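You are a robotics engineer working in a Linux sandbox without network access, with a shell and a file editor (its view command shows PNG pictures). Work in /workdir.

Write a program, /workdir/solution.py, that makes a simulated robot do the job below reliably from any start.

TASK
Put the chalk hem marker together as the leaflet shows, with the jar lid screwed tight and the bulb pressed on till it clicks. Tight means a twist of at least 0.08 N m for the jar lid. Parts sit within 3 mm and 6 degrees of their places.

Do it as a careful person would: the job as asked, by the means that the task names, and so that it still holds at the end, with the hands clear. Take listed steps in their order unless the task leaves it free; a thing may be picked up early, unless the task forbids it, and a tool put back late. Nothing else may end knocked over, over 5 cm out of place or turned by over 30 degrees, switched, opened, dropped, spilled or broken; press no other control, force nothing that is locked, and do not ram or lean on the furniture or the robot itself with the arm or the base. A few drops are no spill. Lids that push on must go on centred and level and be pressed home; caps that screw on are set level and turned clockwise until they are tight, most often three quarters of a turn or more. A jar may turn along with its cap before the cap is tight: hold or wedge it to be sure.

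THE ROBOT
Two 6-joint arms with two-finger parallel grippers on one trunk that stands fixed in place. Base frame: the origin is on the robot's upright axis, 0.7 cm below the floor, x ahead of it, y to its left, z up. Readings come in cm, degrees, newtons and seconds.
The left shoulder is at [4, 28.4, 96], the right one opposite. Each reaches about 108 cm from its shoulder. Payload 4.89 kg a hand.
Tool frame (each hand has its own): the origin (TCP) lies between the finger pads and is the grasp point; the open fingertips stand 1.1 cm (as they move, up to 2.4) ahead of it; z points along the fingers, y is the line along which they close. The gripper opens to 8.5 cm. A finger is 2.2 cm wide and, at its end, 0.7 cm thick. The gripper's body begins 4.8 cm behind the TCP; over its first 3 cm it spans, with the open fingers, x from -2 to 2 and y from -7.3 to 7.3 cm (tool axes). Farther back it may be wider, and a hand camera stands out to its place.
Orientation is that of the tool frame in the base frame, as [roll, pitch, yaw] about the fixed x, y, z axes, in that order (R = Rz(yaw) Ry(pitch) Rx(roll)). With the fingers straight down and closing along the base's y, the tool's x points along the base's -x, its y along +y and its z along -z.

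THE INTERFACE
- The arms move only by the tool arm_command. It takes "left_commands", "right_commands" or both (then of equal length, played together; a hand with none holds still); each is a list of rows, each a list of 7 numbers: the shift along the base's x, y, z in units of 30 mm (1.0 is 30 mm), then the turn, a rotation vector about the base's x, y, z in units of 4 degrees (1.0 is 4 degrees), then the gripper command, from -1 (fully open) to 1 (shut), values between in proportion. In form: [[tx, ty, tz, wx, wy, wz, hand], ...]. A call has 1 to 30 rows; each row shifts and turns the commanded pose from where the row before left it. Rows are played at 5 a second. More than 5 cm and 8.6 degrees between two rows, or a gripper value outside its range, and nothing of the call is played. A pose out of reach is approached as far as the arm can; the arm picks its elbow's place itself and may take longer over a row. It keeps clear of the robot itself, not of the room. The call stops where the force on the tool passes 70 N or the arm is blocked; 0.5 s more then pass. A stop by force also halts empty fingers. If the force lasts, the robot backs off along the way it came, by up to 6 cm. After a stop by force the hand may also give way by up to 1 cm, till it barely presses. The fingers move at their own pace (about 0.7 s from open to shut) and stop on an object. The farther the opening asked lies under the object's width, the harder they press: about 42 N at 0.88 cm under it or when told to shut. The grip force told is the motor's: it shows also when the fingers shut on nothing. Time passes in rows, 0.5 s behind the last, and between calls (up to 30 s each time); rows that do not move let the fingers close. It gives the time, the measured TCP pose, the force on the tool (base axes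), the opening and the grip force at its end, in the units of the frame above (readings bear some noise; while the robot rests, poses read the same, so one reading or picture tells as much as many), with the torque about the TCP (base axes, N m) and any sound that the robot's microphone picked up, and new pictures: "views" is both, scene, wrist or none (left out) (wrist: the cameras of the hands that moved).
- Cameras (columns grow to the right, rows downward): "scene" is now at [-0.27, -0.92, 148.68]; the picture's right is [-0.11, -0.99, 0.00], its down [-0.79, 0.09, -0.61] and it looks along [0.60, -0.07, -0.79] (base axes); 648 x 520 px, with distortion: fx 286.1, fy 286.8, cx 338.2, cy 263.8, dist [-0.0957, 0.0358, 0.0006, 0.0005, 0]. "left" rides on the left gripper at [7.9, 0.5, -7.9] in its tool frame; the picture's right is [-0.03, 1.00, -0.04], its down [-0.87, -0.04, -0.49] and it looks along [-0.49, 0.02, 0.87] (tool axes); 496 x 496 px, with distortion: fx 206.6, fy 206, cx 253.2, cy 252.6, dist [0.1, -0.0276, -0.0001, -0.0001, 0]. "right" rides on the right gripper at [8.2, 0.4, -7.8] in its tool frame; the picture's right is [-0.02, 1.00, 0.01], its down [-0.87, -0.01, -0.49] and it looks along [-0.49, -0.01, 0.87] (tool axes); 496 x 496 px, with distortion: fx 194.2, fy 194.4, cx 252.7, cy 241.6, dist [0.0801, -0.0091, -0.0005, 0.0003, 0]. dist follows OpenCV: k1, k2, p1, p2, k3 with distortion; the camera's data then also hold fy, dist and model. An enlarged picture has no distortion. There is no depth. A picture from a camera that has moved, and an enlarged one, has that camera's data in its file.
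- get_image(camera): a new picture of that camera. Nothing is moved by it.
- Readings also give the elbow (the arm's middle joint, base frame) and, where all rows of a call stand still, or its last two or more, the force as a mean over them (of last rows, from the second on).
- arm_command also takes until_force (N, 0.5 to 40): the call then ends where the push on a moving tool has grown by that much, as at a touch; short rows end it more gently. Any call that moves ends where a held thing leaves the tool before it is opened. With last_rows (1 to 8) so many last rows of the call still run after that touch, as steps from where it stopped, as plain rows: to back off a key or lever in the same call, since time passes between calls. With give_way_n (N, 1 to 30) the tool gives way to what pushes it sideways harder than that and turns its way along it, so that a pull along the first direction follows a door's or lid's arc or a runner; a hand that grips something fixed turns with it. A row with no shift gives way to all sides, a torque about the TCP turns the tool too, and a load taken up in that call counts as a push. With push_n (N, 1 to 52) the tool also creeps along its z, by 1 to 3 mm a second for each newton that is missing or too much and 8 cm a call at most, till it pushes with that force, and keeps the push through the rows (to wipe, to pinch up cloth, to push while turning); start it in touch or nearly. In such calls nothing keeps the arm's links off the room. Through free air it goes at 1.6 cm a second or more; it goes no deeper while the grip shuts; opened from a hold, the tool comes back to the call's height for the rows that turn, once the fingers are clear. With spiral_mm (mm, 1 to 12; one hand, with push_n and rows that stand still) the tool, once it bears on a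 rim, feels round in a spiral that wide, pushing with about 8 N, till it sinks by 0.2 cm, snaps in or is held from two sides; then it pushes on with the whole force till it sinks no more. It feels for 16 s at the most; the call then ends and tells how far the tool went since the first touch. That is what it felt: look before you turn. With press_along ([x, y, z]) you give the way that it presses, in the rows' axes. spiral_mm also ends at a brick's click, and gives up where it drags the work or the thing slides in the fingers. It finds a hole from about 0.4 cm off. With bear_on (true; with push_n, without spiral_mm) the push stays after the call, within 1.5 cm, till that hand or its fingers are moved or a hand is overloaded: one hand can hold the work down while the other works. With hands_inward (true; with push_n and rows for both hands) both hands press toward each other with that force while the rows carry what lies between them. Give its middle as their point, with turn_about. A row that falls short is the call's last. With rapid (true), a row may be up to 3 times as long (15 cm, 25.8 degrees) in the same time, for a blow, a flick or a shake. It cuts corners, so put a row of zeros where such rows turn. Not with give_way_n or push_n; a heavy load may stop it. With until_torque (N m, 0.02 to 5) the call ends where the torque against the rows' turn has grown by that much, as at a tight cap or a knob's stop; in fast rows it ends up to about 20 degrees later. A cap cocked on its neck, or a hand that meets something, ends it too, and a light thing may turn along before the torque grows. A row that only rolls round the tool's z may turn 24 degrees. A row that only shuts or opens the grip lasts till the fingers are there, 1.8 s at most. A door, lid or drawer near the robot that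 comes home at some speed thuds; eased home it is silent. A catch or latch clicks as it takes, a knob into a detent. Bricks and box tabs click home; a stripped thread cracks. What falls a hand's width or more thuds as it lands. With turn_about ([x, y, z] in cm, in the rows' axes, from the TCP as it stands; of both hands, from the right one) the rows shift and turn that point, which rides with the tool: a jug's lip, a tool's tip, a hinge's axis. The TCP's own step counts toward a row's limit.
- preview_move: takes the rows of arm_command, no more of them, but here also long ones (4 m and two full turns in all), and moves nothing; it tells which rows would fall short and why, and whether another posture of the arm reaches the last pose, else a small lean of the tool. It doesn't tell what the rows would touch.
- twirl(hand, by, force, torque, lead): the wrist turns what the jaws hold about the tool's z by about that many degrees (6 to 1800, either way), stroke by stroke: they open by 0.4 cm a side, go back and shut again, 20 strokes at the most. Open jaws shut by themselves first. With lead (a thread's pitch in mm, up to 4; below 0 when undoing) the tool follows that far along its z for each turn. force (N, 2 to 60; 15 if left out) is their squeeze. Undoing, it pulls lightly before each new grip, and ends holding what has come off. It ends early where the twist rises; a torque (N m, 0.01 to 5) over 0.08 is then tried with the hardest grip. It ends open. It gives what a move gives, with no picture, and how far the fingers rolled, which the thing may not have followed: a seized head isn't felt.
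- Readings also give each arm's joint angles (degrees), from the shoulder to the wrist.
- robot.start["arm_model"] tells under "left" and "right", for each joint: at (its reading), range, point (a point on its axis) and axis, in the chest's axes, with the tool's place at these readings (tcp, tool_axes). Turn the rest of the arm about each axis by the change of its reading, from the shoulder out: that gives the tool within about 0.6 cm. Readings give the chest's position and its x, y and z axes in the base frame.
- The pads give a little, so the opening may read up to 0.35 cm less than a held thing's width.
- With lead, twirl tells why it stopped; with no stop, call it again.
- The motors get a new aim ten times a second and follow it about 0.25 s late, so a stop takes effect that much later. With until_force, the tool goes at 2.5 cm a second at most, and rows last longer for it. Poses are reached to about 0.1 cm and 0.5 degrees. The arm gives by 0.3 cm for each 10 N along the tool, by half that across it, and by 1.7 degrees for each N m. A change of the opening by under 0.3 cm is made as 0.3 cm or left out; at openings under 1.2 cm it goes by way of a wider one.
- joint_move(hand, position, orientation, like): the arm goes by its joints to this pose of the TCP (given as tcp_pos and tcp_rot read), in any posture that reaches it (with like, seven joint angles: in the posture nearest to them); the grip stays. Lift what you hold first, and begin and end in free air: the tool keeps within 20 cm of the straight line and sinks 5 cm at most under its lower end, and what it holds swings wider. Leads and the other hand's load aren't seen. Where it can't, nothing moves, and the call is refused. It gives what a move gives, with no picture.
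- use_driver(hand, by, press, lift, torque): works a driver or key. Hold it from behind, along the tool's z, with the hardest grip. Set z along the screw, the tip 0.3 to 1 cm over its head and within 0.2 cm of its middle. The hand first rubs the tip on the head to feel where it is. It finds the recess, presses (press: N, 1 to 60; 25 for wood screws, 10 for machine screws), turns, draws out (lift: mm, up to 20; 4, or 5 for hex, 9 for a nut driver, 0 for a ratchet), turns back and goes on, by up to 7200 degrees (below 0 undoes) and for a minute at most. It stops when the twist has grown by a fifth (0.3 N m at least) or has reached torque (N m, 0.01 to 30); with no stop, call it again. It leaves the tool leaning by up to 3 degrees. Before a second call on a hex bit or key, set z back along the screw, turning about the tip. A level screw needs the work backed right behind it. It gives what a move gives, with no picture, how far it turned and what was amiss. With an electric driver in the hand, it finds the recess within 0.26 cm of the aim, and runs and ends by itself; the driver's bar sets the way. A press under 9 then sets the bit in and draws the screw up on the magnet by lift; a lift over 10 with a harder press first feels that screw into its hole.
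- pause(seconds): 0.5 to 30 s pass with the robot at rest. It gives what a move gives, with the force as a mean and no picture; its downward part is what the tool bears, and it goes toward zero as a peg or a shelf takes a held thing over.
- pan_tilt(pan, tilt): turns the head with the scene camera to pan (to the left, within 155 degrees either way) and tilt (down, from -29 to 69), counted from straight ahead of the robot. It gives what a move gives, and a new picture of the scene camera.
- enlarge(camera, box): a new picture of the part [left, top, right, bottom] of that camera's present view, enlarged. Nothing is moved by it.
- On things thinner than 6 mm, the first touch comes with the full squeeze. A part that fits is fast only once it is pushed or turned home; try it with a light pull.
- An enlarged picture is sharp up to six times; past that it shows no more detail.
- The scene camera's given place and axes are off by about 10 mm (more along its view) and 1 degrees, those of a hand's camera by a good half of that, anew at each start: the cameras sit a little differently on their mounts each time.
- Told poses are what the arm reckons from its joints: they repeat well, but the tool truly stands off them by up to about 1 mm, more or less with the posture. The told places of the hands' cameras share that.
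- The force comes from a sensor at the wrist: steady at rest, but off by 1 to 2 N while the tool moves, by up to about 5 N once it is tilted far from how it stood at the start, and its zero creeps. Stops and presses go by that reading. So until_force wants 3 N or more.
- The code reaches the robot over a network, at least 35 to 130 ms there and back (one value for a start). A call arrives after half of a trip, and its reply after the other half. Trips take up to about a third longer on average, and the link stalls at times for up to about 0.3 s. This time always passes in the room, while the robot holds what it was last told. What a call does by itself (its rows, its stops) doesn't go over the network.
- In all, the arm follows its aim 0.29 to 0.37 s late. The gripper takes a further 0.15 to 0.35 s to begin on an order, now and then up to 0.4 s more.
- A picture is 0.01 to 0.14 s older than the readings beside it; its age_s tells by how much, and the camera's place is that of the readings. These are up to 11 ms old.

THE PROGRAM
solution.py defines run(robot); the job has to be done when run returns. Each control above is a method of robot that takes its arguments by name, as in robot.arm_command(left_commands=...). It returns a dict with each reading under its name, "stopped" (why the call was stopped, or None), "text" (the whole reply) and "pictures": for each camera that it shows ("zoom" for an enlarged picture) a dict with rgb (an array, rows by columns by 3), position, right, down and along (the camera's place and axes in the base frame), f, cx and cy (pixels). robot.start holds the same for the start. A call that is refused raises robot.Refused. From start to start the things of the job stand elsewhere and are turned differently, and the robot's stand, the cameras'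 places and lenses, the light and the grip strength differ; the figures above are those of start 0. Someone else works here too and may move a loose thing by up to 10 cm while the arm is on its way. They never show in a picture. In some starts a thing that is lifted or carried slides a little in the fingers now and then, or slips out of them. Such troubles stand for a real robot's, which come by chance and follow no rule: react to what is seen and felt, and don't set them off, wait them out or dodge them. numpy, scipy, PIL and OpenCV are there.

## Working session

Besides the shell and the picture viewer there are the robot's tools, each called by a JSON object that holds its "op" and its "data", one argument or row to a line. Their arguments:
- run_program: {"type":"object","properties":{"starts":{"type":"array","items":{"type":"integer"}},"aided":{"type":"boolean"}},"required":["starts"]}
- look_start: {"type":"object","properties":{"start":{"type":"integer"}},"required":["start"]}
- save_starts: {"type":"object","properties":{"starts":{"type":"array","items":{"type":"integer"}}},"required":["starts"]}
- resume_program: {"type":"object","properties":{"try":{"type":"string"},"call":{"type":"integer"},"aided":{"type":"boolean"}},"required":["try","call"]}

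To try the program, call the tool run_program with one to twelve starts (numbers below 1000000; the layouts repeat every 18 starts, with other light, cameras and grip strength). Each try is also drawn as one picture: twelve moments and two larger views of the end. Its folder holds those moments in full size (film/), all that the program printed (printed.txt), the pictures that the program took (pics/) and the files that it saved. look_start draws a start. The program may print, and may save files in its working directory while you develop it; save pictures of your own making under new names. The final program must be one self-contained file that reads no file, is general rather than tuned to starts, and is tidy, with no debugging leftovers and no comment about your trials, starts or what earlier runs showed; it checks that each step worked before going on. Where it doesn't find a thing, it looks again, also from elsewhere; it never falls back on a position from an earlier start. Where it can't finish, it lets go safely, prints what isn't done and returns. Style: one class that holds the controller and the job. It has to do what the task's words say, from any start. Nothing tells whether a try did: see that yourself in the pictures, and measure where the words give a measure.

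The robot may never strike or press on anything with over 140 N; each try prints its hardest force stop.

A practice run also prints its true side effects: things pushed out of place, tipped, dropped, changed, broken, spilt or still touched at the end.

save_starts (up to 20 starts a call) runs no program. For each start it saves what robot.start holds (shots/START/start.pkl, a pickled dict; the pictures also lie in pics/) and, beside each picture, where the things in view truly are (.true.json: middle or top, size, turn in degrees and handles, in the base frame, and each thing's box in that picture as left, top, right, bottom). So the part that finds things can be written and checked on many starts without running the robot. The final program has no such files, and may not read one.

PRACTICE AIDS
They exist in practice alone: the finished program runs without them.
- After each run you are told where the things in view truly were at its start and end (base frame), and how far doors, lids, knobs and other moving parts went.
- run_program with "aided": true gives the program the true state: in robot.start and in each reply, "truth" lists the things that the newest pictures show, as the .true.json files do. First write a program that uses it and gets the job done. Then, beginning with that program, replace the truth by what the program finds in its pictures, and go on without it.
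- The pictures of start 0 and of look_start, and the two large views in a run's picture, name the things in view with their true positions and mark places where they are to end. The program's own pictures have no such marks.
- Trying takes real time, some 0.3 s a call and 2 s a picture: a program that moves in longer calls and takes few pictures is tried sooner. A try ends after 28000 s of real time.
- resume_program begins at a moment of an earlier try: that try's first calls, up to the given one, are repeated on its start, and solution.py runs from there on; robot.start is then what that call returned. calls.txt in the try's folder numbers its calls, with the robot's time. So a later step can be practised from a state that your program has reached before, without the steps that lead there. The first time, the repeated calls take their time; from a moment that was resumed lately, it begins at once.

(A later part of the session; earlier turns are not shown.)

```bash
cd /workdir && cat src/b_vision.py
```

```text
from a_geometry import *
#>>>


def finger_pads(width):
    tip = fingertip(width)
    return model('pads', [solid(box(2.1, thick, tip - 3.87, tip - .42, 0, side * (width / 2 + y))
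                                + rect(1.7, thick, tip - .22, 0, side * (width / 2 + y)), 'plain')
                          for side in (-1, 1) for y, thick in ((.09, .18), (.44, .52))])


def finger_links(width):
    """What carries the pads, as far as it hides things from a camera."""
    tip, y = fingertip(width), width / 2
    return model('links', [solid(points, 'dark') for side in (-1, 1) for points in (
        rect(1.6, .7, tip - .4, 0, side * (y + 1.1)) + rect(1.6, 1.1, tip - 4, 0, side * (y + 1.3)),
        rect(1.6, 3.2, tip - 4.1, 0, side * (y + 1.7)) + rect(4, 1.3, tip - 6, 0, side * (y + .5))
        + rect(4, 6.4, -6, 0, side * 3.7))])


def body(shape, T, size=1., hand=None, loose=None):
    """A model at a pose: in the base frame, or in the tool frame of the hand that holds it.

    loose tells how far a fit may shift it, turn it and change its size (seven spreads).
    """
    return Record(model=shape, T=T, size=size, hand=hand, loose=loose, match=0.)


def altered(record, **changes):
    return Record(**{**vars(record), **changes})


def middle(thing):
    return carry(thing.T, thing.model.middle * thing.size)


def bottom(thing):
    return carry(thing.T, thing.model.corners * thing.size)[:, 2].min()


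def hidden(shape, points, eye):
    """Which points the model hides from the eye, all in the model's frame."""
    rays, through = eye - points, 0
    for piece in shape.pieces:
        sign = 1 if piece.paint else -1
        outside = points @ piece.planes[:, :3].T + piece.planes[:, 3] + .004 * sign
        rate = rays @ piece.planes[:, :3].T + 1e-12
        cut = -outside / rate
        inside = np.where(rate > 0, cut, 1).min(1) - np.where(rate < 0, cut, 0).max(1)
        through = through + sign * inside.clip(0)
    return through * norm(rays, axis=1) > .01


def outline(shape, eye, spacing):
    """Points along the edges that show from the eye, and the edges' directions."""
    starts, ends = [], []
    for piece in shape.pieces:
        facing = np.einsum('ekj,ej->ek', piece.sides, eye - piece.starts) > 0
        if piece.paint:
            shows = (facing[:, 0] != facing[:, 1]) | (piece.sharp & facing[:, 0])
        else:
            shows = piece.starts[:, 2] == piece.ends[:, 2]
        starts.append(piece.starts[shows])
        ends.append(piece.ends[shows])
    spans, ends = np.vstack(ends) - np.vstack(starts), np.vstack(ends)
    run = np.cumsum(norm(spans, axis=1))
    at = np.arange(spacing / 2, run[-1], spacing)
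    edge = np.searchsorted(run, at)
    directions = unit(spans[edge])
    points = ends[edge] - directions * (run[edge] - at)[:, None]
    seen = ~hidden(shape, points, eye)
    return points[seen], directions[seen]


# ---------------------------------------------------------------- pictures

def camera_pose(picture):
    return pose(picture['position'], np.c_[picture['right'], picture['down'], picture['along']])


def make_view(picture, lens, tools, widths):
    """An undistorted picture, with what is needed to measure in it."""
    rgb = picture['rgb'].astype(np.float32)
    tone = np.log(rgb + 20)
    samples = tone[::6, ::6].reshape(-1, 3)
    grey = np.median(samples[samples[:, 2] >= np.percentile(samples[:, 2], 55)], axis=0)
    fingers = [body(make(widths[hand]), np.eye(4), hand=hand)
               for hand in SIDE for make in (finger_pads, finger_links)]
    return Record(edges=cv2.GaussianBlur(np.log(rgb + 60), (0, 0), .8), tone=tone - grey, lens=lens,
                  told=camera_pose(picture), f=picture['f'], tools=tools, fingers=fingers,
                  centre=np.array([picture['cx'], picture['cy']]) - .5, extent=np.array(rgb.shape[1::-1]))


def eye_of(view):
    """The camera's pose, corrected by what has been learnt about its mount."""
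    return view.told @ pose(view.lens.error[:3], cv2.Rodrigues(np.radians(view.lens.error[3:]))[0])


def frame_of(view, thing):
    """From the frame in which a thing's pose is given to the camera's."""
    return inv(eye_of(view)) @ (view.tools[thing.hand] if thing.hand else np.eye(4))


def pixels(view, points):
    return points[..., :2] / points[..., 2:].clip(.5) * view.f + view.centre


def on_level(view, pixel, z):
    eye = eye_of(view)
    ray = eye[:3, :3] @ np.r_[(pixel - view.centre) / view.f, 1]
    return eye[:3, 3] + ray * (z - eye[2, 3]) / min(ray[2], -1e-3)


def seen_edges(view, thing, others, spacing):
    """A thing's edge points in the camera's frame, their pixels and their normals there."""
    T = frame_of(view, thing) @ thing.T
    points, directions = outline(thing.model, inv(T)[:3, 3] / thing.size, spacing)
    points, directions = carry(T, points * thing.size), directions @ T[:3, :3].T
    at = pixels(view, points)
    seen = ((at > 4) & (at < view.extent - 5)).all(1) & (points[:, 2] > 3)
    for other in others:
        back = inv(frame_of(view, other) @ other.T)
        centre = carry(inv(back), other.model.middle * other.size)
        if (norm(np.cross(unit(points), centre), axis=1) < other.model.radius * other.size).any():
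            seen &= ~hidden(other.model, carry(back, points) / other.size, back[:3, 3] / other.size)
    along = unit(pixels(view, points + .01 * directions) - at)
    return points[seen], at[seen], along[seen, ::-1] * (1, -1)


def silhouettes(view, thing):
    """The paint and the outline in pixels of each piece of a thing."""
    T = frame_of(view, thing) @ thing.T
    return [(piece.paint, cv2.convexHull(np.float32(pixels(view, carry(T, piece.corners * thing.size))))[:, 0])
            for piece in thing.model.pieces if piece.paint]


def fill(image, polygon, value):
    cv2.fillConvexPoly(image, np.int32(np.round(polygon * 16)), value, cv2.LINE_8, 4)


def nearest_edges(view, at, normals, reach):
    """How far along each normal the picture has an edge (pixels), and whether it has one."""
    steps = np.arange(-reach - 2, reach + 3)
    profile = 0
    for aside in (-2, 0, 2):
        grid = np.float32((at + aside * normals[:, ::-1] * (1, -1))[:, None] + normals[:, None] * steps[:, None])
        profile = profile + cv2.remap(view.edges, grid, None, cv2.INTER_LINEAR, borderMode=cv2.BORDER_REPLICATE) / 3
    slope = norm(profile[:, 2:] - profile[:, :-2], axis=2)
    before, here, after, steps = slope[:, :-2], slope[:, 1:-1], slope[:, 2:], steps[2:-2]
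    merit = ((here >= before) & (here > after) & (here > .03)) * np.sqrt(here) * np.exp(-1.5 * (steps / reach) ** 2)
    best = np.arange(len(at)), merit.argmax(1)
    between = (before - after)[best] / ((before - 2 * here + after)[best] - 1e-9) / 2
    return steps[best[1]] + between.clip(-.5, .5), merit[best] > 0


def fit(views, things, others=(), reach=.4):
    """Moves the things till their edges lie on those in the views, all of one camera.

    Each thing's match becomes the share of its edges that the pictures bear out.
    Returns what the views tell about the camera's mount: its error and how sure that is.
    """
    lens = altered(views[0].lens)
    views = [altered(view, lens=lens) for view in views]
    first, n = [altered(thing) for thing in things], 7 * len(things)
    prior = np.diag(np.r_[np.concatenate([thing.loose for thing in things]) + 1e-5, np.ones(6)] ** -2.)
    prior[n:, n:], known = lens.sureness, lens.error
    change = np.zeros(n + 6)
    for span in np.geomspace(reach, .08, 9):
        normal, pull = prior.copy(), -prior @ change
        for k, thing in enumerate(things):
            hits = [np.zeros(5)]
            for view in views:
                screens = [other for other in (*things, *others, *view.fingers)
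                           if other.model.name != thing.model.name]
                points, at, normals = seen_edges(view, thing, screens, thing.model.radius / 40)
                if len(at) < 5:
                    continue
                grain = points[:, 2] / view.f
                steps = max(3, int(span / grain.mean()))
                off, found = nearest_edges(view, at, normals, steps)
                hits.append(found & (np.abs(off) < np.maximum(1., .04 / grain)))
                way = np.c_[normals, -(normals * points[:, :2]).sum(1) / points[:, 2]]
                frame = frame_of(view, thing)
                arm = points - carry(frame, middle(thing))
                J = np.zeros((len(at), n + 6))
                J[:, 7 * k:7 * k + 7] = np.c_[way @ frame[:3, :3], np.radians(np.cross(arm, way)) @ frame[:3, :3],
                                              (way * arm).sum(1)]
                J[:, n:] = -np.c_[way, np.radians(np.cross(points, way))]
                weight = (found / (1 + (3 * off / steps) ** 2) / np.maximum(.08, 2 * grain)) ** 2
                normal += J.T * weight @ J
                pull += J.T * weight @ (off * grain)
            thing.match = np.concatenate(hits).mean()
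        change += np.linalg.solve(normal, pull)
        lens.error = known + change[n:]
        for thing, was, step in zip(things, first, change[:n].reshape(-1, 7)):
            R = cv2.Rodrigues(np.radians(step[3:6]))[0] @ was.T[:3, :3]
            thing.size = was.size + step[6]
            thing.T = pose(middle(was) + step[:3] - R @ thing.model.middle * thing.size, R)
    return lens.error, inv(inv(normal)[n:, n:])


def paint_maps(tone):
    """How much each pixel looks like each paint, from 0 to 1."""
    def ramp(value, low, high):
        return np.clip((value - low) / (high - low), 0, 1)

    r, g, b = cv2.split(tone)
    red = ramp(r - g - .7 * (g - b).clip(0), .1, .4)
    neutral = ramp(np.abs(r - b) + np.abs(r - g), .35, .15)
    busy = cv2.GaussianBlur(np.abs(g - cv2.GaussianBlur(g, (0, 0), 2)).clip(0, .06), (0, 0), 1.5)
    wood = ramp(g - b, .06, .18) * ramp(r, -.7, -.3) * (1 - red)
    return {'red': red, 'blue': ramp(b - r, .06, .25), 'dark': ramp(np.maximum(r, b), -.35, -.7), 'wood': wood,
            'ruled': wood * ramp(r - g, .3, .15) * ramp(g - b, .7, .4), 'brass': ramp(g - b, .25, .6),
            'white': neutral * ramp(g + 6 * busy, -.15, .4), 'plain': 0 * g}


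def shrunk(view, scale, corner, extent):
    """A part of the picture at a coarser scale, from a corner in the coarse pixels."""
    tone = cv2.GaussianBlur(view.tone, (0, 0), max(.4 / scale, .3))
    return cv2.warpAffine(tone, np.c_[np.eye(2) * scale, -corner], tuple(int(v) for v in extent),
                          borderMode=cv2.BORDER_REPLICATE)


def search(view, guesses, reach, others=()):
    """Slides each guess up to reach across the picture. Returns them so placed, best first."""
    thing = guesses[0]
    frame = frame_of(view, thing)
    centre = carry(frame, middle(thing))
    per_cm = 14 / thing.model.radius ** .55
    scale = per_cm * centre[2] / view.f
    slack = int(reach * per_cm) + 1
    half = int((thing.model.radius * 1.3 + max(norm(middle(g) - middle(thing)) for g in guesses)) * per_cm) + 4
    corner = pixels(view, centre) * scale - half
    tone = shrunk(view, scale, corner - slack, [2 * (half + slack)] * 2)
    free = np.zeros(tone.shape[:2], np.float32)
    fill(free, np.array([(0, 0), (1, 0), (1, 1), (0, 1)]) * view.extent * scale - corner + slack, 1)
    for other in (*others, *view.fingers):
        if other.hand and other.model.name != thing.model.name:
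            for _, polygon in silhouettes(view, other):
                fill(free, polygon * scale - corner + slack, 0)
    smooth = cv2.GaussianBlur(tone, (0, 0), .7)
    gx, gy = cv2.Sobel(smooth, -1, 1, 0), cv2.Sobel(smooth, -1, 0, 1)
    slants = np.dstack([(gx * gx - gy * gy).sum(2), (2 * gx * gy).sum(2)])
    slants *= (free / ((gx * gx + gy * gy).sum(2) + .15))[..., None]
    paints = paint_maps(tone)
    placed = []
    for guess in guesses:
        _, at, normals = seen_edges(view, guess, (), 1 / per_cm)
        column, row = np.round(at * scale - corner).astype(int).clip(0, 2 * half - 1).T
        strokes = np.zeros((2 * half, 2 * half, 2), np.float32)
        strokes[row, column] = np.c_[normals[:, 0] ** 2 - normals[:, 1] ** 2, 2 * normals.prod(1)]
        score = cv2.matchTemplate(slants, strokes, cv2.TM_CCORR) / (strokes.any(2).sum() + 10)
        areas = {}
        for paint, polygon in silhouettes(view, guess):
            fill(areas.setdefault(paint, np.zeros_like(strokes[..., 0])), polygon * scale - corner, 1)
        for share, (paint, area) in zip((.5, .6 if 'brass' in areas else .2), areas.items()):
            rim = cv2.dilate(area, np.ones((7, 7))) - area
            score += share * cv2.matchTemplate(paints[paint] * free, area / (area.sum() + 1) - rim / (rim.sum() + 1),
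                                               cv2.TM_CCORR)
        _, best, _, spot = cv2.minMaxLoc(score)
        shift = np.r_[np.array(spot) - slack, 0] * carry(frame, middle(guess))[2] / (view.f * scale) @ frame[:3, :3]
        placed.append(altered(guess, T=pose(shift) @ guess.T, score=best))
    return sorted(placed, key=lambda guess: -guess.score)


# ---------------------------------------------------------------- the table from above

PLAN_CORNER, PLAN_CELLS, PLAN_CELL = np.array([15., -100]), (230, 340), .5


def plan_view(view, image, z):
    """The image as it would lie on the level z, seen from straight above."""
    to_camera = inv(eye_of(view))[:3] @ [[PLAN_CELL, 0, PLAN_CORNER[0]], [0, PLAN_CELL, PLAN_CORNER[1]],
                                         [0, 0, z], [0, 0, 1]]
    to_pixels = np.array([[view.f, 0, view.centre[0]], [0, view.f, view.centre[1]], [0, 0, 1]]) @ to_camera
    return cv2.warpPerspective(np.float32(image), to_pixels, PLAN_CELLS, flags=cv2.INTER_LINEAR | cv2.WARP_INVERSE_MAP)


def covered(view, things):
    mask = np.zeros(view.extent[::-1], np.float32)
    for thing in things:
        for _, polygon in silhouettes(view, thing):
            fill(mask, polygon, 1)
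    return mask


def blobs(view, shape, z, others, count):
    """The places on the level z that stand out most in the model's paint."""
    paint = paint_maps(view.tone)[shape.pieces[0].paint]
    plan = plan_view(view, cv2.GaussianBlur(paint, (0, 0), 1.5), z)
    spread = np.median(np.ptp(shape.corners, axis=0)) ** .7 / 2.2 / PLAN_CELL
    merit = cv2.GaussianBlur(plan, (0, 0), spread) - cv2.GaussianBlur(plan, (0, 0), 2 * spread)
    merit *= cv2.erode(plan_view(view, 1 - covered(view, (*others, *view.fingers)), z), np.ones((3, 3)))
    rows, columns = np.nonzero((merit == cv2.dilate(merit, np.ones((13, 13)))) & (merit > .02))
    order = np.argsort(-merit[rows, columns])[:count]
    return np.c_[np.c_[columns, rows][order] * PLAN_CELL + PLAN_CORNER, np.full(len(order), z)]


def resting(shape, size, level, up, yaw, place):
    """The model lying on a level, with its direction `up` upward and its middle over a place."""
    R = turn(Z, yaw) @ swing(up, Z)
    origin = place - R @ shape.middle * size
    origin[2] = level - (shape.corners @ R[2]).min() * size
    return body(shape, pose(origin, R), size, loose=[1, 1, 1, 4, 4, 10, 0])


def all_yaws(shape, size, level, lie, place):
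    return [resting(shape, size, level, lie[0], yaw, place) for yaw in np.arange(0, lie[1], 36 / shape.radius)]


def lowered(view, thing, z):
    """The thing moved along the line of sight till its middle is on the level z."""
    spot = on_level(view, pixels(view, carry(frame_of(view, thing), middle(thing))), z)
    return altered(thing, T=pose(spot - middle(thing)) @ thing.T)


def variations(thing, axis, angles, shifts=((0, 0, 0),)):
    """The thing, shifted and turned about its middle in these ways; the least changed first."""
    return [altered(thing, T=pose(shift) @ about(middle(thing), turn(axis, degrees)) @ thing.T)
            for shift in shifts for degrees in sorted(angles, key=abs)]


def best_fit(view, guesses, others):
    """Fits each guess to the view, and returns the one of most merit."""
    fitted = [altered(guess) for guess in guesses]
    for thing in fitted:
        fit([view], [thing], others)
        thing.merit = thing.match + search(view, [thing], 0, others)[0].score
    return max(fitted, key=lambda thing: thing.merit)


def track(view, thing, axis, degrees, reach, others):
    """Finds a thing again that may have shifted a little, or turned a little about an axis."""
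    sight = unit(middle(thing) - inv(frame_of(view, thing))[:3, 3])
    guesses = variations(thing, axis, np.linspace(-degrees, degrees, 7), np.outer((0, -.7, .7), sight))
    return best_fit(view, [thing] + search(view, guesses, reach, others)[:3], others)


def identify(view, shape, size, level, place, others):
    """How a model lies near a place on a level, or a little above it on top of something."""
    found = []
    for lie in shape.lies:
        guesses = all_yaws(shape, size, level + .6 * (shape is POST), lie, place)
        ranked = [lowered(view, guess, middle(guesses[0])[2]) for guess in search(view, guesses, 3.5, others)]
        rivals = [guess for guess in ranked if norm(turn_vector(guess.T[:3, :3] @ ranked[0].T[:3, :3].T)) > 45]
        for guess in ranked[:1] + rivals[:1]:
            found.append(track(view, guess, Z, 20 / shape.radius, .6, others))
            found[-1].merit -= .2 * (lie is not shape.lies[0])
    return max(found, key=lambda thing: thing.merit)


def find_leaflet(view, table, near):
    """The leaflet, by its pattern of ink and blank paper, with that pattern's contrast as its merit."""
    ink = cv2.GaussianBlur(np.clip(-view.tone[..., 1], 0, .8) / .8, (0, 0), view.f / 130)
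    marks = np.c_[LEAFLET_INK + LEAFLET_BLANK, np.zeros(len(LEAFLET_INK + LEAFLET_BLANK))]
    weights = np.r_[np.full(len(LEAFLET_INK), 1 / len(LEAFLET_INK)),
                    np.full(len(LEAFLET_BLANK), -2 / len(LEAFLET_BLANK))]
    places = np.mgrid[-20:60, -60:60, 0:1].reshape(3, -1).T + np.r_[near[:2], table]
    found = []
    for yaw, size in product(range(-165, -10, 3), (.93, .97, 1.01, 1.05, 1.09)):
        R = turn(Z, yaw) @ turn(X, LEAFLET_SLOPE)
        at = pixels(view, carry(inv(eye_of(view)), places)[:, None] + size * marks @ R.T @ eye_of(view)[:3, :3])
        merit = cv2.remap(ink, np.float32(at), None, cv2.INTER_LINEAR) @ weights
        found.append(altered(body(LEAFLET, pose(places[merit.argmax()], R), size), merit=merit.max()))
    return max(found, key=lambda leaflet: leaflet.merit)


def free_room(view, table, known):
    """For each cell of the plan, how far it is to anything but bare table and the known things."""
    tone = cv2.GaussianBlur(view.tone, (0, 0), 1.2)
    rough = norm(tone - cv2.GaussianBlur(tone, (0, 0), 3), axis=2) > .15
    bare = ~rough & (np.ptp(tone, axis=2) < .22) & (tone[..., 1] > -.75)
    halo = np.ones((int(view.f / 25),) * 2)
    plan = plan_view(view, np.maximum(bare, cv2.dilate(covered(view, known), halo)), table)
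    return cv2.distanceTransform(cv2.medianBlur(np.uint8(plan > .5), 3), cv2.DIST_L2, 5) * PLAN_CELL


def plan_values(plan, points):
    column, row = np.round((points[:, :2] - PLAN_CORNER) / PLAN_CELL).astype(int).clip(0, np.array(PLAN_CELLS) - 1).T
    return plan[row, column]


# ---------------------------------------------------------------- room for the arms

@lru_cache
def hand_balls(width):
    """Balls (x, y, z, radius) that stand for the gripper and its camera, in the tool frame."""
    tip, y = fingertip(width), width / 2
    half = np.array([(x, y + out, tip - back, 0) for x in (-1.1, 0, 1.1) for out in (0, .7) for back in (0, 1, 2.2, 3.7)]
                    + [(0, y + .85, tip - 1.2, .5), (0, y + 1.1, tip - 2.6, .75), (0, y + 1.7, tip - 4.6, 1.3),
                       (.7, y + 1.9, tip - 6.5, 1.4), (-.7, y + 1.9, tip - 6.5, 1.4), (0, 5, -7.2, 2.2), (0, 1.5, -7, 2.3)])
    return np.vstack([half, half * (1, -1, 1, 1), (8.6, 0, -9, 3.2), (5, 0, -11.5, 2.5),
                      (0, 0, -11, 4.3), (0, 0, -15, 4.6), (0, 0, -19.5, 5), (0, 0, -28, 5.5)])


def moved_balls(T, balls):
    return np.c_[carry(T, balls[:, :3]), balls[:, 3]]


def arm_balls(hand, joints):
    corners = arm_posture(hand, joints)[1]
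    return np.vstack([np.c_[np.linspace(a, b, count), np.full(count, radius)] for a, b, count, radius
                      in zip(corners, corners[1:], (6, 2, 7, 3, 2), (7, 7, 5.5, 5.5, 5.5))])


@lru_cache
def robot_balls(hand):
    """What a working arm has to keep clear of: the head, its mast and the other arm, parked."""
    other = 'right' if hand == 'left' else 'left'
    return np.vstack([moved_balls(arm_posture(other, PARKED)[0], np.array([(0, 0, -z, 9) for z in (2, 10, 20)])),
                      arm_balls(other, PARKED), [(-6, 0, z, 9) for z in range(100, 160, 10)]])


def part_balls(thing):
    """Balls strung along a part's length that enclose it, in the frame that it is given in."""
    extent = np.ptp(thing.model.corners, axis=0)
    half = np.eye(3)[extent.argmax()] * (extent.max() - np.median(extent)) / 2
    centres = np.linspace(thing.model.middle - half, thing.model.middle + half, 9)
    return np.c_[carry(thing.T, centres * thing.size), np.full(9, .65 * np.median(extent))]


def gap(balls, things):
    """The least distance between the balls and the things, up to 5 cm."""
    least = 5.
    for thing in things:
        near = balls[norm(balls[:, :3] - middle(thing), axis=1) < thing.model.radius + balls[:, 3] + least]
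        local = (near[:, :3] - thing.T[:3, 3]) @ thing.T[:3, :3]
        for piece in thing.model.pieces:
            if piece.paint and len(near):
                outside = (local @ piece.planes[:, :3].T + piece.planes[:, 3] * thing.size).max(1)
                least = min(least, (outside - near[:, 3]).min())
    return least


def grasps(shape, size):
    """The ways in which the tool can hold a part, each with the tool's pose in the part's frame."""
    for way, side, lean in product(shape.grips, (1, -1), range(0, 360, 15)):
        y, z, width = side * way.across, turn(way.across, lean) @ -Z, way.width * size
        tcp = way.point * size + z * (way.depth - fingertip(width))
        T = pose(tcp, np.c_[np.cross(y, z), y, z])
        if gap(moved_balls(T, hand_balls(width + .7)), [body(shape, np.eye(4), size)]) > .1:
            yield Record(T=T, width=width, cost=way.cost)


def spun(thing_pose, shape):
    """The poses in which a part is the same as in this one."""
    return [thing_pose @ pose(R=turn(Z, 360 * k / shape.spins)) for k in range(shape.spins)]


def straight(A, B, step):
    """Poses that lead evenly from A to B."""
    shift, twist = B[:3, 3] - A[:3, 3], turn_vector(B[:3, :3] @ A[:3, :3].T)
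    count = int(max(norm(shift) / step, norm(twist) / min(6, 5 * step))) + 1
    return [pose(A[:3, 3] + shift * k / count, turn(twist, norm(twist) * k / count) @ A[:3, :3])
            for k in range(1, count + 1)]


def route(hand, stations):
    """Poses through the stations: straight lines, turning as the joints would. None if out of reach."""
    path = []
    for A, B in zip(stations, stations[1:]):
        a, b = arm_joints(hand, A), arm_joints(hand, B)
        if a is None or b is None:
            return None
        d = b - a
        turning = np.abs([d[0], d[1] + d[2] - d[3], d[4], d[5]]).sum()
        count = int(np.ceil(max(norm(B[:3, 3] - A[:3, 3]) / 2.8, turning / 5.2) - 1e-6))
        for share in (1 - np.cos(np.linspace(0, np.pi, count + 1)[1:])) / 2:
            path.append(pose(A[:3, 3] + (B - A)[:3, 3] * share, arm_posture(hand, a + d * share)[0][:3, :3]))
    path = path or stations[-1:]
    joints = [arm_joints(hand, T) for T in stations[:1] + path]
    if any(q is None for q in joints) or np.abs(np.diff(joints, axis=0)).max() > 60:
        return None
    return path


def within_reach(hand, T):
    """The pose, drawn toward the shoulder as far as the arm needs."""
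    for _ in range(40):
        joints = arm_joints(hand, T)
        if joints is not None and joints[2] > 10:
            break
        T = pose(unit((shoulder(hand) - T[:3, 3]) * (1, 1, 0))) @ T
    return T
```

```bash
cd /workdir && sed -n 1,360p src/c_job.py
```

```text
from b_vision import *
#>>>


# ---------------------------------------------------------------- the job

USUAL_TABLE = 74.
APPROACH = 5.5
ANYWHERE = [1, 1, 1, 4, 4, 10, 0]
IN_FINGERS = [.3, .1, .3, .6, 4, .6, 0]
IN_STACK = [.4, .4, .06, .5, .5, 4, 0]
ON_AXIS = [.4, .4, .4, .3, .3, 4, 0]
TIGHT = .135


class HemMarkerJob:
    """The controller and the job. A step that goes wrong raises RuntimeError and is tried again."""

    def __init__(self, robot):
        self.robot = robot
        self.readings = dict(robot.start)
        self.pictures = dict(robot.start['pictures'])
        self.mounts = {hand: inv(self.tool(hand)) @ camera_pose(self.pictures[hand]) for hand in SIDE}
        self.lenses = {camera: Record(error=np.zeros(6), sureness=np.diag([1, 1, .3, 4, 4, 4]), checks=0)
                       for camera in self.pictures}
        self.opening = dict.fromkeys(SIDE, WIDEST)
        self.things = {}
        self.size = 1.
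        self.table = USUAL_TABLE
        self.bench = None
        self.room = None
        self.done = 0
        self.clicked = False

    # ------------------------------------------------------------ readings

    def call(self, control, **arguments):
        try:
            reply = getattr(self.robot, control)(**arguments)
        except self.robot.Refused as refusal:
            raise RuntimeError(f'{control} was refused: {refusal}') from refusal
        self.readings.update(reply)
        sounds = ' '.join(line for line in reply['text'].splitlines() if line.startswith('heard'))
        self.clicked |= 'snap' in sounds or 'click' in sounds
        return reply

    def tool(self, hand):
        turned = Rotation.from_euler('xyz', self.readings[f'{hand}_tcp_rot'], degrees=True)
        return pose(self.readings[f'{hand}_tcp_pos'], turned.as_matrix())

    def width(self, hand):
        return self.readings[f'{hand}_width']

    def load(self, hand):
        return next((thing for thing in self.things.values() if thing.hand == hand), None)

    def obstacles(self, but=None):
        return [thing for thing in self.things.values() if not thing.hand and thing.model is not but]

    def screens(self):
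        """The things that may hide others from a camera."""
        return [thing for thing in self.things.values() if thing.model is not LEAFLET and thing.model is not REST]

    def note(self, thing):
        self.things[thing.model.name] = thing
        return thing

    # ------------------------------------------------------------ moving

    def play(self, hand, path, **options):
        """Leads the tool through the poses. Returns whether it was stopped on the way."""
        poses = [self.tool(hand), *path]
        squeeze = 1 - 2 * self.opening[hand] / WIDEST
        rows = [np.r_[(B - A)[:3, 3] / 3, turn_vector(B[:3, :3] @ A[:3, :3].T) / 4, squeeze].tolist()
                for A, B in zip(poses, poses[1:])]
        for first in range(0, len(rows), 30):
            reply = self.call('arm_command', **{f'{hand}_commands': rows[first:first + 30]}, **options)
            load = self.load(hand)
            if load and ('left the tool' in (reply['stopped'] or '') or self.width(hand) < .5):
                self.note(altered(load, T=self.tool(hand) @ load.T, hand=None))
                raise RuntimeError(f'the {load.model.name} slipped out of the fingers')
            if reply['stopped']:
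                return True
        return False

    def wait(self, hand, rows, **options):
        return self.play(hand, [self.tool(hand)] * rows, **options)

    def jaws(self, hand, opening):
        self.opening[hand] = min(opening, WIDEST)
        self.wait(hand, 3)

    def follow(self, hand, path):
        if self.play(hand, path + path[-1:]) or norm((self.tool(hand) - path[-1])[:3, 3]) > 1:
            raise RuntimeError(f'the {hand} arm did not get where it was sent')

    def glide(self, hand, goal, step=1.):
        self.follow(hand, straight(self.tool(hand), goal, step))

    def feel(self, hand, goal, step, force=6):
        """Goes toward the goal till something is touched. Returns whether something was."""
        return self.play(hand, straight(self.tool(hand), goal, step), until_force=force)

    def clearance(self, hand, T, opening, things):
        """The balls of the arm and its load at this pose, and how far they stay from the things and the robot."""
        load, own = self.load(hand), robot_balls(hand)
        carried = np.vstack([part_balls(load), hand_balls(opening)]) if load else hand_balls(opening)
        balls = np.vstack([moved_balls(T, carried), arm_balls(hand, arm_joints(hand, T))])
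        bulk = balls[balls[:, 3] > 2]
        apart = norm(bulk[:, None, :3] - own[:, :3], axis=2) - bulk[:, 3:] - own[:, 3]
        return balls, min(gap(balls, things), apart.min())

    def path_margin(self, hand, path):
        """By how much a path is clearer than it need be; near its ends it may be as tight as they are."""
        things, gaps = self.obstacles() + self.leaflet_row(), []
        for T in path:
            balls, least = self.clearance(hand, T, round(self.width(hand), 1), things)
            gaps.append(min(least, (balls[:, 2] - balls[:, 3]).min() - self.table - 2))
        run = np.cumsum([0] + [norm(carry(A, 8 * X) - carry(B, 8 * X)) for A, B in zip(path, path[1:])])
        needed = np.minimum(gaps[0] + .15 * run, gaps[-1] + .15 * (run[-1] - run)) - .4
        return (gaps - needed.clip(max=3)).min()

    def travel(self, hand, goal):
        """Takes the tool to the goal on the lowest way that is clear of everything."""
        start, ways = self.tool(hand), []
        for rise in (0, 5, 10, 16, 23, 31, 40):
            level = min(start[2, 3], goal[2, 3]) + rise
            above = [within_reach(hand, pose(Z * (level - T[2, 3])) @ T) for T in (start, goal) if T[2, 3] < level]
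            path = route(hand, [start, *above, goal])
            if path:
                ways.append((self.path_margin(hand, [start] + path), path))
                if ways[-1][0] >= 0:
                    break
        margin, path = max(ways, key=lambda way: way[0], default=(-np.inf, None))
        if margin < -1.5:
            raise RuntimeError(f'the {hand} arm has no clear way')
        self.follow(hand, path)

    def park(self, hands=SIDE):
        for hand in hands:
            parked = arm_posture(hand, PARKED)[0]
            if norm((self.tool(hand) - parked)[:3, 3]) > 2:
                self.travel(hand, parked)

    def bring(self, hand, goal):
        """Travels with an empty hand, the other out of its way, and has its camera ready there."""
        self.park(set(SIDE) - {hand})
        self.travel(hand, goal)
        self.calibrate(hand)

    # ------------------------------------------------------------ choosing poses

    def leaflet_row(self):
        """Where the neighbours' leaflets may stand: in line with this job's."""
        return [altered(thing, model=LEAFLET_ROW) for thing in self.things.values() if thing.model is LEAFLET]

    def strain(self, hand, T, opening, things):
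        """What speaks against this pose; infinite if the arm cannot take it."""
        joints = arm_joints(hand, T)
        if joints is None or leeway(joints) < 5:
            return np.inf
        balls, least = self.clearance(hand, T, opening, things)
        heights = balls[:, 2] - balls[:, 3] - self.table
        if least < -.1 or (heights < .12 + .3 * balls[:, 3]).any():
            return np.inf
        cost = 1 / (least + .25) + max(0, 3 - leeway(joints) / 7) + (5 - gap(balls, self.leaflet_row())) / 2
        if self.room is not None and heights.min() < 3:
            low = balls[heights < 3]
            cost += np.clip(1 + low[:, 3] - plan_values(self.room, low), 0, 1).mean() * 4
        return cost

    def handling(self, hand, tools, width, things):
        """Of these poses, the best at which to grip or let go, with the opening to use there."""
        options = [Record(cost=np.inf)]
        for (index, T), (play, cost) in product(tools, ((.8, 0), (.35, 1))):
            cost += (angle(T[:3, 2], -Z) / 40) ** 2 + self.strain(hand, T, width + 2 * play, things)
            if cost < min(option.cost for option in options):
                cost += self.strain(hand, T @ pose(-APPROACH * Z), width + 2 * play, things) / 2
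                cost += np.abs(arm_joints(hand, T) - self.joints(hand)).max() / 150
                options.append(Record(cost=cost, T=T, index=index, opening=width + 2 * play))
        return min(options, key=lambda option: option.cost)

    def joints(self, hand):
        return np.delete(self.readings[f'{hand}_joint angles'], 2)

    def carries(self, thing, goals, lean):
        """The ways to take the thing and hold it at one of the goal poses, best first."""
        def usable(poses, grasp, most):
            tools = enumerate(T @ grasp.T for T in poses)
            return [(k, T) for k, T in tools if abs(T[2, 1]) < .4 and -T[2, 2] > np.cos(np.radians(most))]

        plans, others, starts = [], self.obstacles(thing.model), spun(thing.T, thing.model)
        for grasp in grasps(thing.model, thing.size):
            picks, places = usable(starts, grasp, 68), usable(goals, grasp, lean)
            for hand in SIDE if picks and places else ():
                pick = self.handling(hand, picks, grasp.width, others)
                place = self.handling(hand, places if pick.cost < np.inf else [], grasp.width, others)
                plans.append(Record(hand=hand, grasp=grasp, pick=pick, place=place,
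                                    cost=grasp.cost + pick.cost + place.cost))
        return sorted((plan for plan in plans if plan.cost < np.inf), key=lambda plan: plan.cost)

    def homes(self, step):
        """The poses in which the step's part sits right."""
        return spun(self.things[step.seat.name].T @ pose(step.place * self.size), step.part)

    def free_spots(self, thing):
        """Bare places on the job's part of the table, in easy reach of both hands."""
        spots = np.mgrid[-45:46:2, -45:46:2, 0:1].reshape(3, -1).T + np.r_[self.bench.mean(0), self.table]
        outside = -np.array([cv2.pointPolygonTest(self.bench, tuple(spot[:2]), True) for spot in spots])
        spots = spots[outside < 4]
        room = np.minimum(plan_values(self.room, spots),
                          [10 + gap(np.r_[spot + Z, 10][None], self.obstacles(thing.model)) for spot in spots])
        far = np.max([norm((spots - shoulder(hand))[:, :2], axis=1) for hand in SIDE], axis=0)
        merit = np.minimum(room, thing.model.radius + 6) - (far - 78).clip(0) / 3
        chosen = []
        for k in np.argsort(-merit):
            if room[k] > thing.model.radius + 1 and all(norm(spots[k] - other) > 8 for other in chosen):
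                chosen.append(spots[k])
        return chosen[:5]

    def choose(self, step):
        """How to take the part: straight to its seat, or else first to a better place or lie on the table."""
        thing, homes = self.things[step.part.name], self.homes(step)
        direct = self.carries(thing, [thing.T] if self.engaged(step) else homes, step.lean)
        if direct:
            return altered(direct[0], direct=True)
        for up, _ in thing.model.lies:
            relays = []
            for spot in self.free_spots(thing):
                goals = [resting(thing.model, self.size, self.table, up, yaw, spot) for yaw in range(0, 360, 45)]
                for plan in self.carries(thing, [goal.T for goal in goals], 65)[:2]:
                    relays.append(altered(plan, direct=False))
                    if self.carries(goals[plan.place.index], homes, step.lean):
                        return relays[-1]
            if relays:
                return relays[0]
        raise RuntimeError(f'no hand can take the {step.part.name} where it lies')

    def lookouts(self, point, distance, count, hands=SIDE):
        """A hand, and poses from which its camera sees the point from different sides."""
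        options = []
        for hand, lean, yaw in product(hands, (0, 20, 40), range(0, 360, 45)):
            R = turn(np.cross(point - shoulder(hand), Z), lean) @ turn(Z, yaw) @ DOWN
            T = pose(point - R @ (2, 0, distance), R)
            cost = self.strain(hand, T, WIDEST, self.obstacles())
            if cost < np.inf:
                cost += np.abs(arm_joints(hand, T) - self.joints(hand)).max() / 150
                options.append(Record(cost=cost, hand=hand, T=T, eye=(T @ self.mounts[hand])[:3, 3]))
        chosen = []
        for option in sorted(options, key=lambda option: option.cost):
            if all(option.hand == other.hand and norm(option.eye - other.eye) > 8 for other in chosen):
                chosen.append(option)
        return chosen[:count]

    def aside(self, hand, T, rise, point):
        """A pose near T and a little higher, from which the camera sees the point from another side."""
        ahead, across, options = np.cross(T[:3, 1], -Z), T[:3, 1], [(100, T)]
        for shift in (-6 * ahead, 5 * across, -5 * across, 4 * across - 4 * ahead, -4 * across - 4 * ahead, 4 * ahead):
            other = pose(shift + rise * Z) @ T
            sights = [carry(inv(tool @ self.mounts[hand]), point) for tool in (T, other)]
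            cost = self.strain(hand, other, round(self.width(hand), 1), self.obstacles())
            options.append((cost - angle(*sights) / 10 + max(0, angle(sights[1], Z) - 28) / 3, other))
        return min(options, key=lambda option: option[0])[1]

    # ------------------------------------------------------------ looking

    def look(self, camera, point, radius):
        """An enlarged view of what lies within radius of a point."""
        picture = self.pictures[camera]
        sight = point - picture['position']
        if camera == 'scene' and angle(sight, picture['along']) > 20:
            pan, tilt = np.degrees(np.arctan2(sight[1], sight[0])), min(angle(sight, Z) - 90, 68)
            picture = self.call('pan_tilt', pan=float(pan), tilt=float(tilt))['pictures'][camera]
            self.pictures[camera] = picture
        told = self.tool(camera) @ self.mounts[camera] if camera in SIDE else camera_pose(picture)
        local = carry(inv(told), point) - self.lenses[camera].error[:3]
        optics = np.array([[picture['f'], 0, picture['cx']], [0, picture['f'], picture['cy']], [0, 0, 1]])
        spot = cv2.projectPoints(local[None], np.zeros(3), np.zeros(3), optics, np.array(picture['dist'], float))[0]
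        extent = np.array(picture['rgb'].shape[1::-1])
        half = extent * np.clip(picture['f'] * radius / local[2] / extent[1], 1 / 12, 1 / 2)
        spot = spot.ravel().clip(half, extent - half)
        reply = self.call('enlarge', camera=camera, box=[int(round(v)) for v in (*(spot - half), *(spot + half))])
        return make_view(reply['pictures']['zoom'], self.lenses[camera], {hand: self.tool(hand) for hand in SIDE},
                         {hand: self.width(hand) for hand in SIDE})

    def calibrate(self, hand):
        """Learns how a hand's camera really sits, from pictures of its own finger pads."""
        lens, opening = self.lenses[hand], self.opening[hand]
        if lens.checks:
            return
        for width in (3.3, 5.5, 4.4, 2.4):
            self.jaws(hand, width)
            view = self.look(hand, self.tool(hand)[:3, 3], 7.5)
            pads = body(finger_pads(self.width(hand)), np.eye(4), hand=hand, loose=[.01, .03, .01, 0, 0, 0, .005])
            to_camera, fits = frame_of(view, pads)[:3, :3], []
            depths = sorted(np.arange(-2.4, 2.5, .15), key=abs)
            guesses = [altered(pads, T=pose(depth * to_camera[2])) for depth in depths]
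            for guess in [pads] if lens.checks else search(altered(view, fingers=[]), guesses, 2)[:14]:
                trial, fitted = altered(lens, error=np.r_[-to_camera @ guess.T[:3, 3], 0, 0, 0] + lens.error), altered(pads)
                fits.append((fit([altered(view, lens=trial)], [fitted], reach=.2), fitted.match))
            learnt, match = max(fits, key=lambda result: result[1])
            if match > .8:
                (lens.error, lens.sureness), lens.checks = learnt, lens.checks + 1
            if lens.checks == 2:
                break
        self.jaws(hand, opening)
        if not lens.checks:
            raise RuntimeError(f'the {hand} camera does not see its fingers clearly')

    def spot(self, camera, shape, place, radius):
        """Looks for a model round a place, on that place's level. Returns it, or None."""
        view = self.look(camera, place, radius)
        taken = [thing for thing in self.obstacles(shape)
                 if thing.model is LEAFLET or (thing.model is SLIDER and place[2] < self.table + 3)]
        hints = [search(view, all_yaws(shape, self.size, place[2], shape.lies[0], blob), shape.radius / 2 + 1)[0]
                 for blob in blobs(view, shape, place[2] + 1.5, taken, int(60 / shape.radius))]
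        for hint in sorted(hints, key=lambda hint: -hint.score)[:4]:
            if hint.score > .5:
                at = middle(lowered(view, hint, place[2] + 1.5))
                close = self.look(camera, at, shape.radius + 4)
                thing = identify(close, shape, self.size, place[2], at, self.screens())
                if thing.merit > shape.least:
                    hover = bottom(thing) - place[2]
                    return lowered(close, thing, middle(thing)[2] - hover + np.clip(hover, 0, 1.3) * (shape is POST))
        return None

    def locate(self, shape, places=()):
        """Finds a part: at the likely places, then all over the table, by the head's camera and then a hand's."""
        picture = self.robot.start['pictures']['scene']
        ahead = picture['position'] + np.array(picture['along']) * (
            (self.table - picture['position'][2]) / picture['along'][2])
        if FOOT.name in self.things:
            ahead[:2] = middle(self.things[FOOT.name])[:2]
        for place, radius in [(place, 14) for place in places] + [(ahead + shift, 34) for shift in (
                0 * X, 30 * Y, -30 * Y, 25 * X, -20 * X)]:
            if thing := self.spot('scene', shape, place, radius):
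                return self.note(thing)
        for place in [*places, *(ahead + 16 * shift for shift in (0 * X, X, Y, -Y, -X))]:
            for lookout in self.lookouts(place, 26 if LEAFLET.name in self.things else 40, 1):
                self.bring(lookout.hand, lookout.T)
                self.jaws(lookout.hand, WIDEST)
                if thing := self.spot(lookout.hand, shape, place, 22):
                    return self.note(thing)
        raise RuntimeError(f'the {shape.name} is nowhere to be seen')

    def measure_foot(self):
        """Measures the foot from close by. That gives the table's height, the parts' size and the head's aim."""
        foot = self.locate(FOOT)
        overview = self.look('scene', middle(foot), 14)
        afar = altered(foot, loose=[1, 1, .1, .1, .1, 10, .04])
        fit([overview], [afar], reach=.6)
        self.note(find_leaflet(self.look('scene', middle(foot), 60), self.table, middle(foot)))
        foot, views = altered(afar, loose=[2, 2, 2, .1, .1, 10, .02]), []
        for lookout in self.lookouts(middle(foot), 13, 3):
            self.bring(lookout.hand, lookout.T)
            views.append(self.look(lookout.hand, middle(foot), 13))
            foot = track(views[-1], foot, Z, 6, 4, [])
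            learnt = fit(views, [foot], reach=.6)
        if len(views) < 2 or foot.match < .6:
            raise RuntimeError('the foot could not be measured')
```

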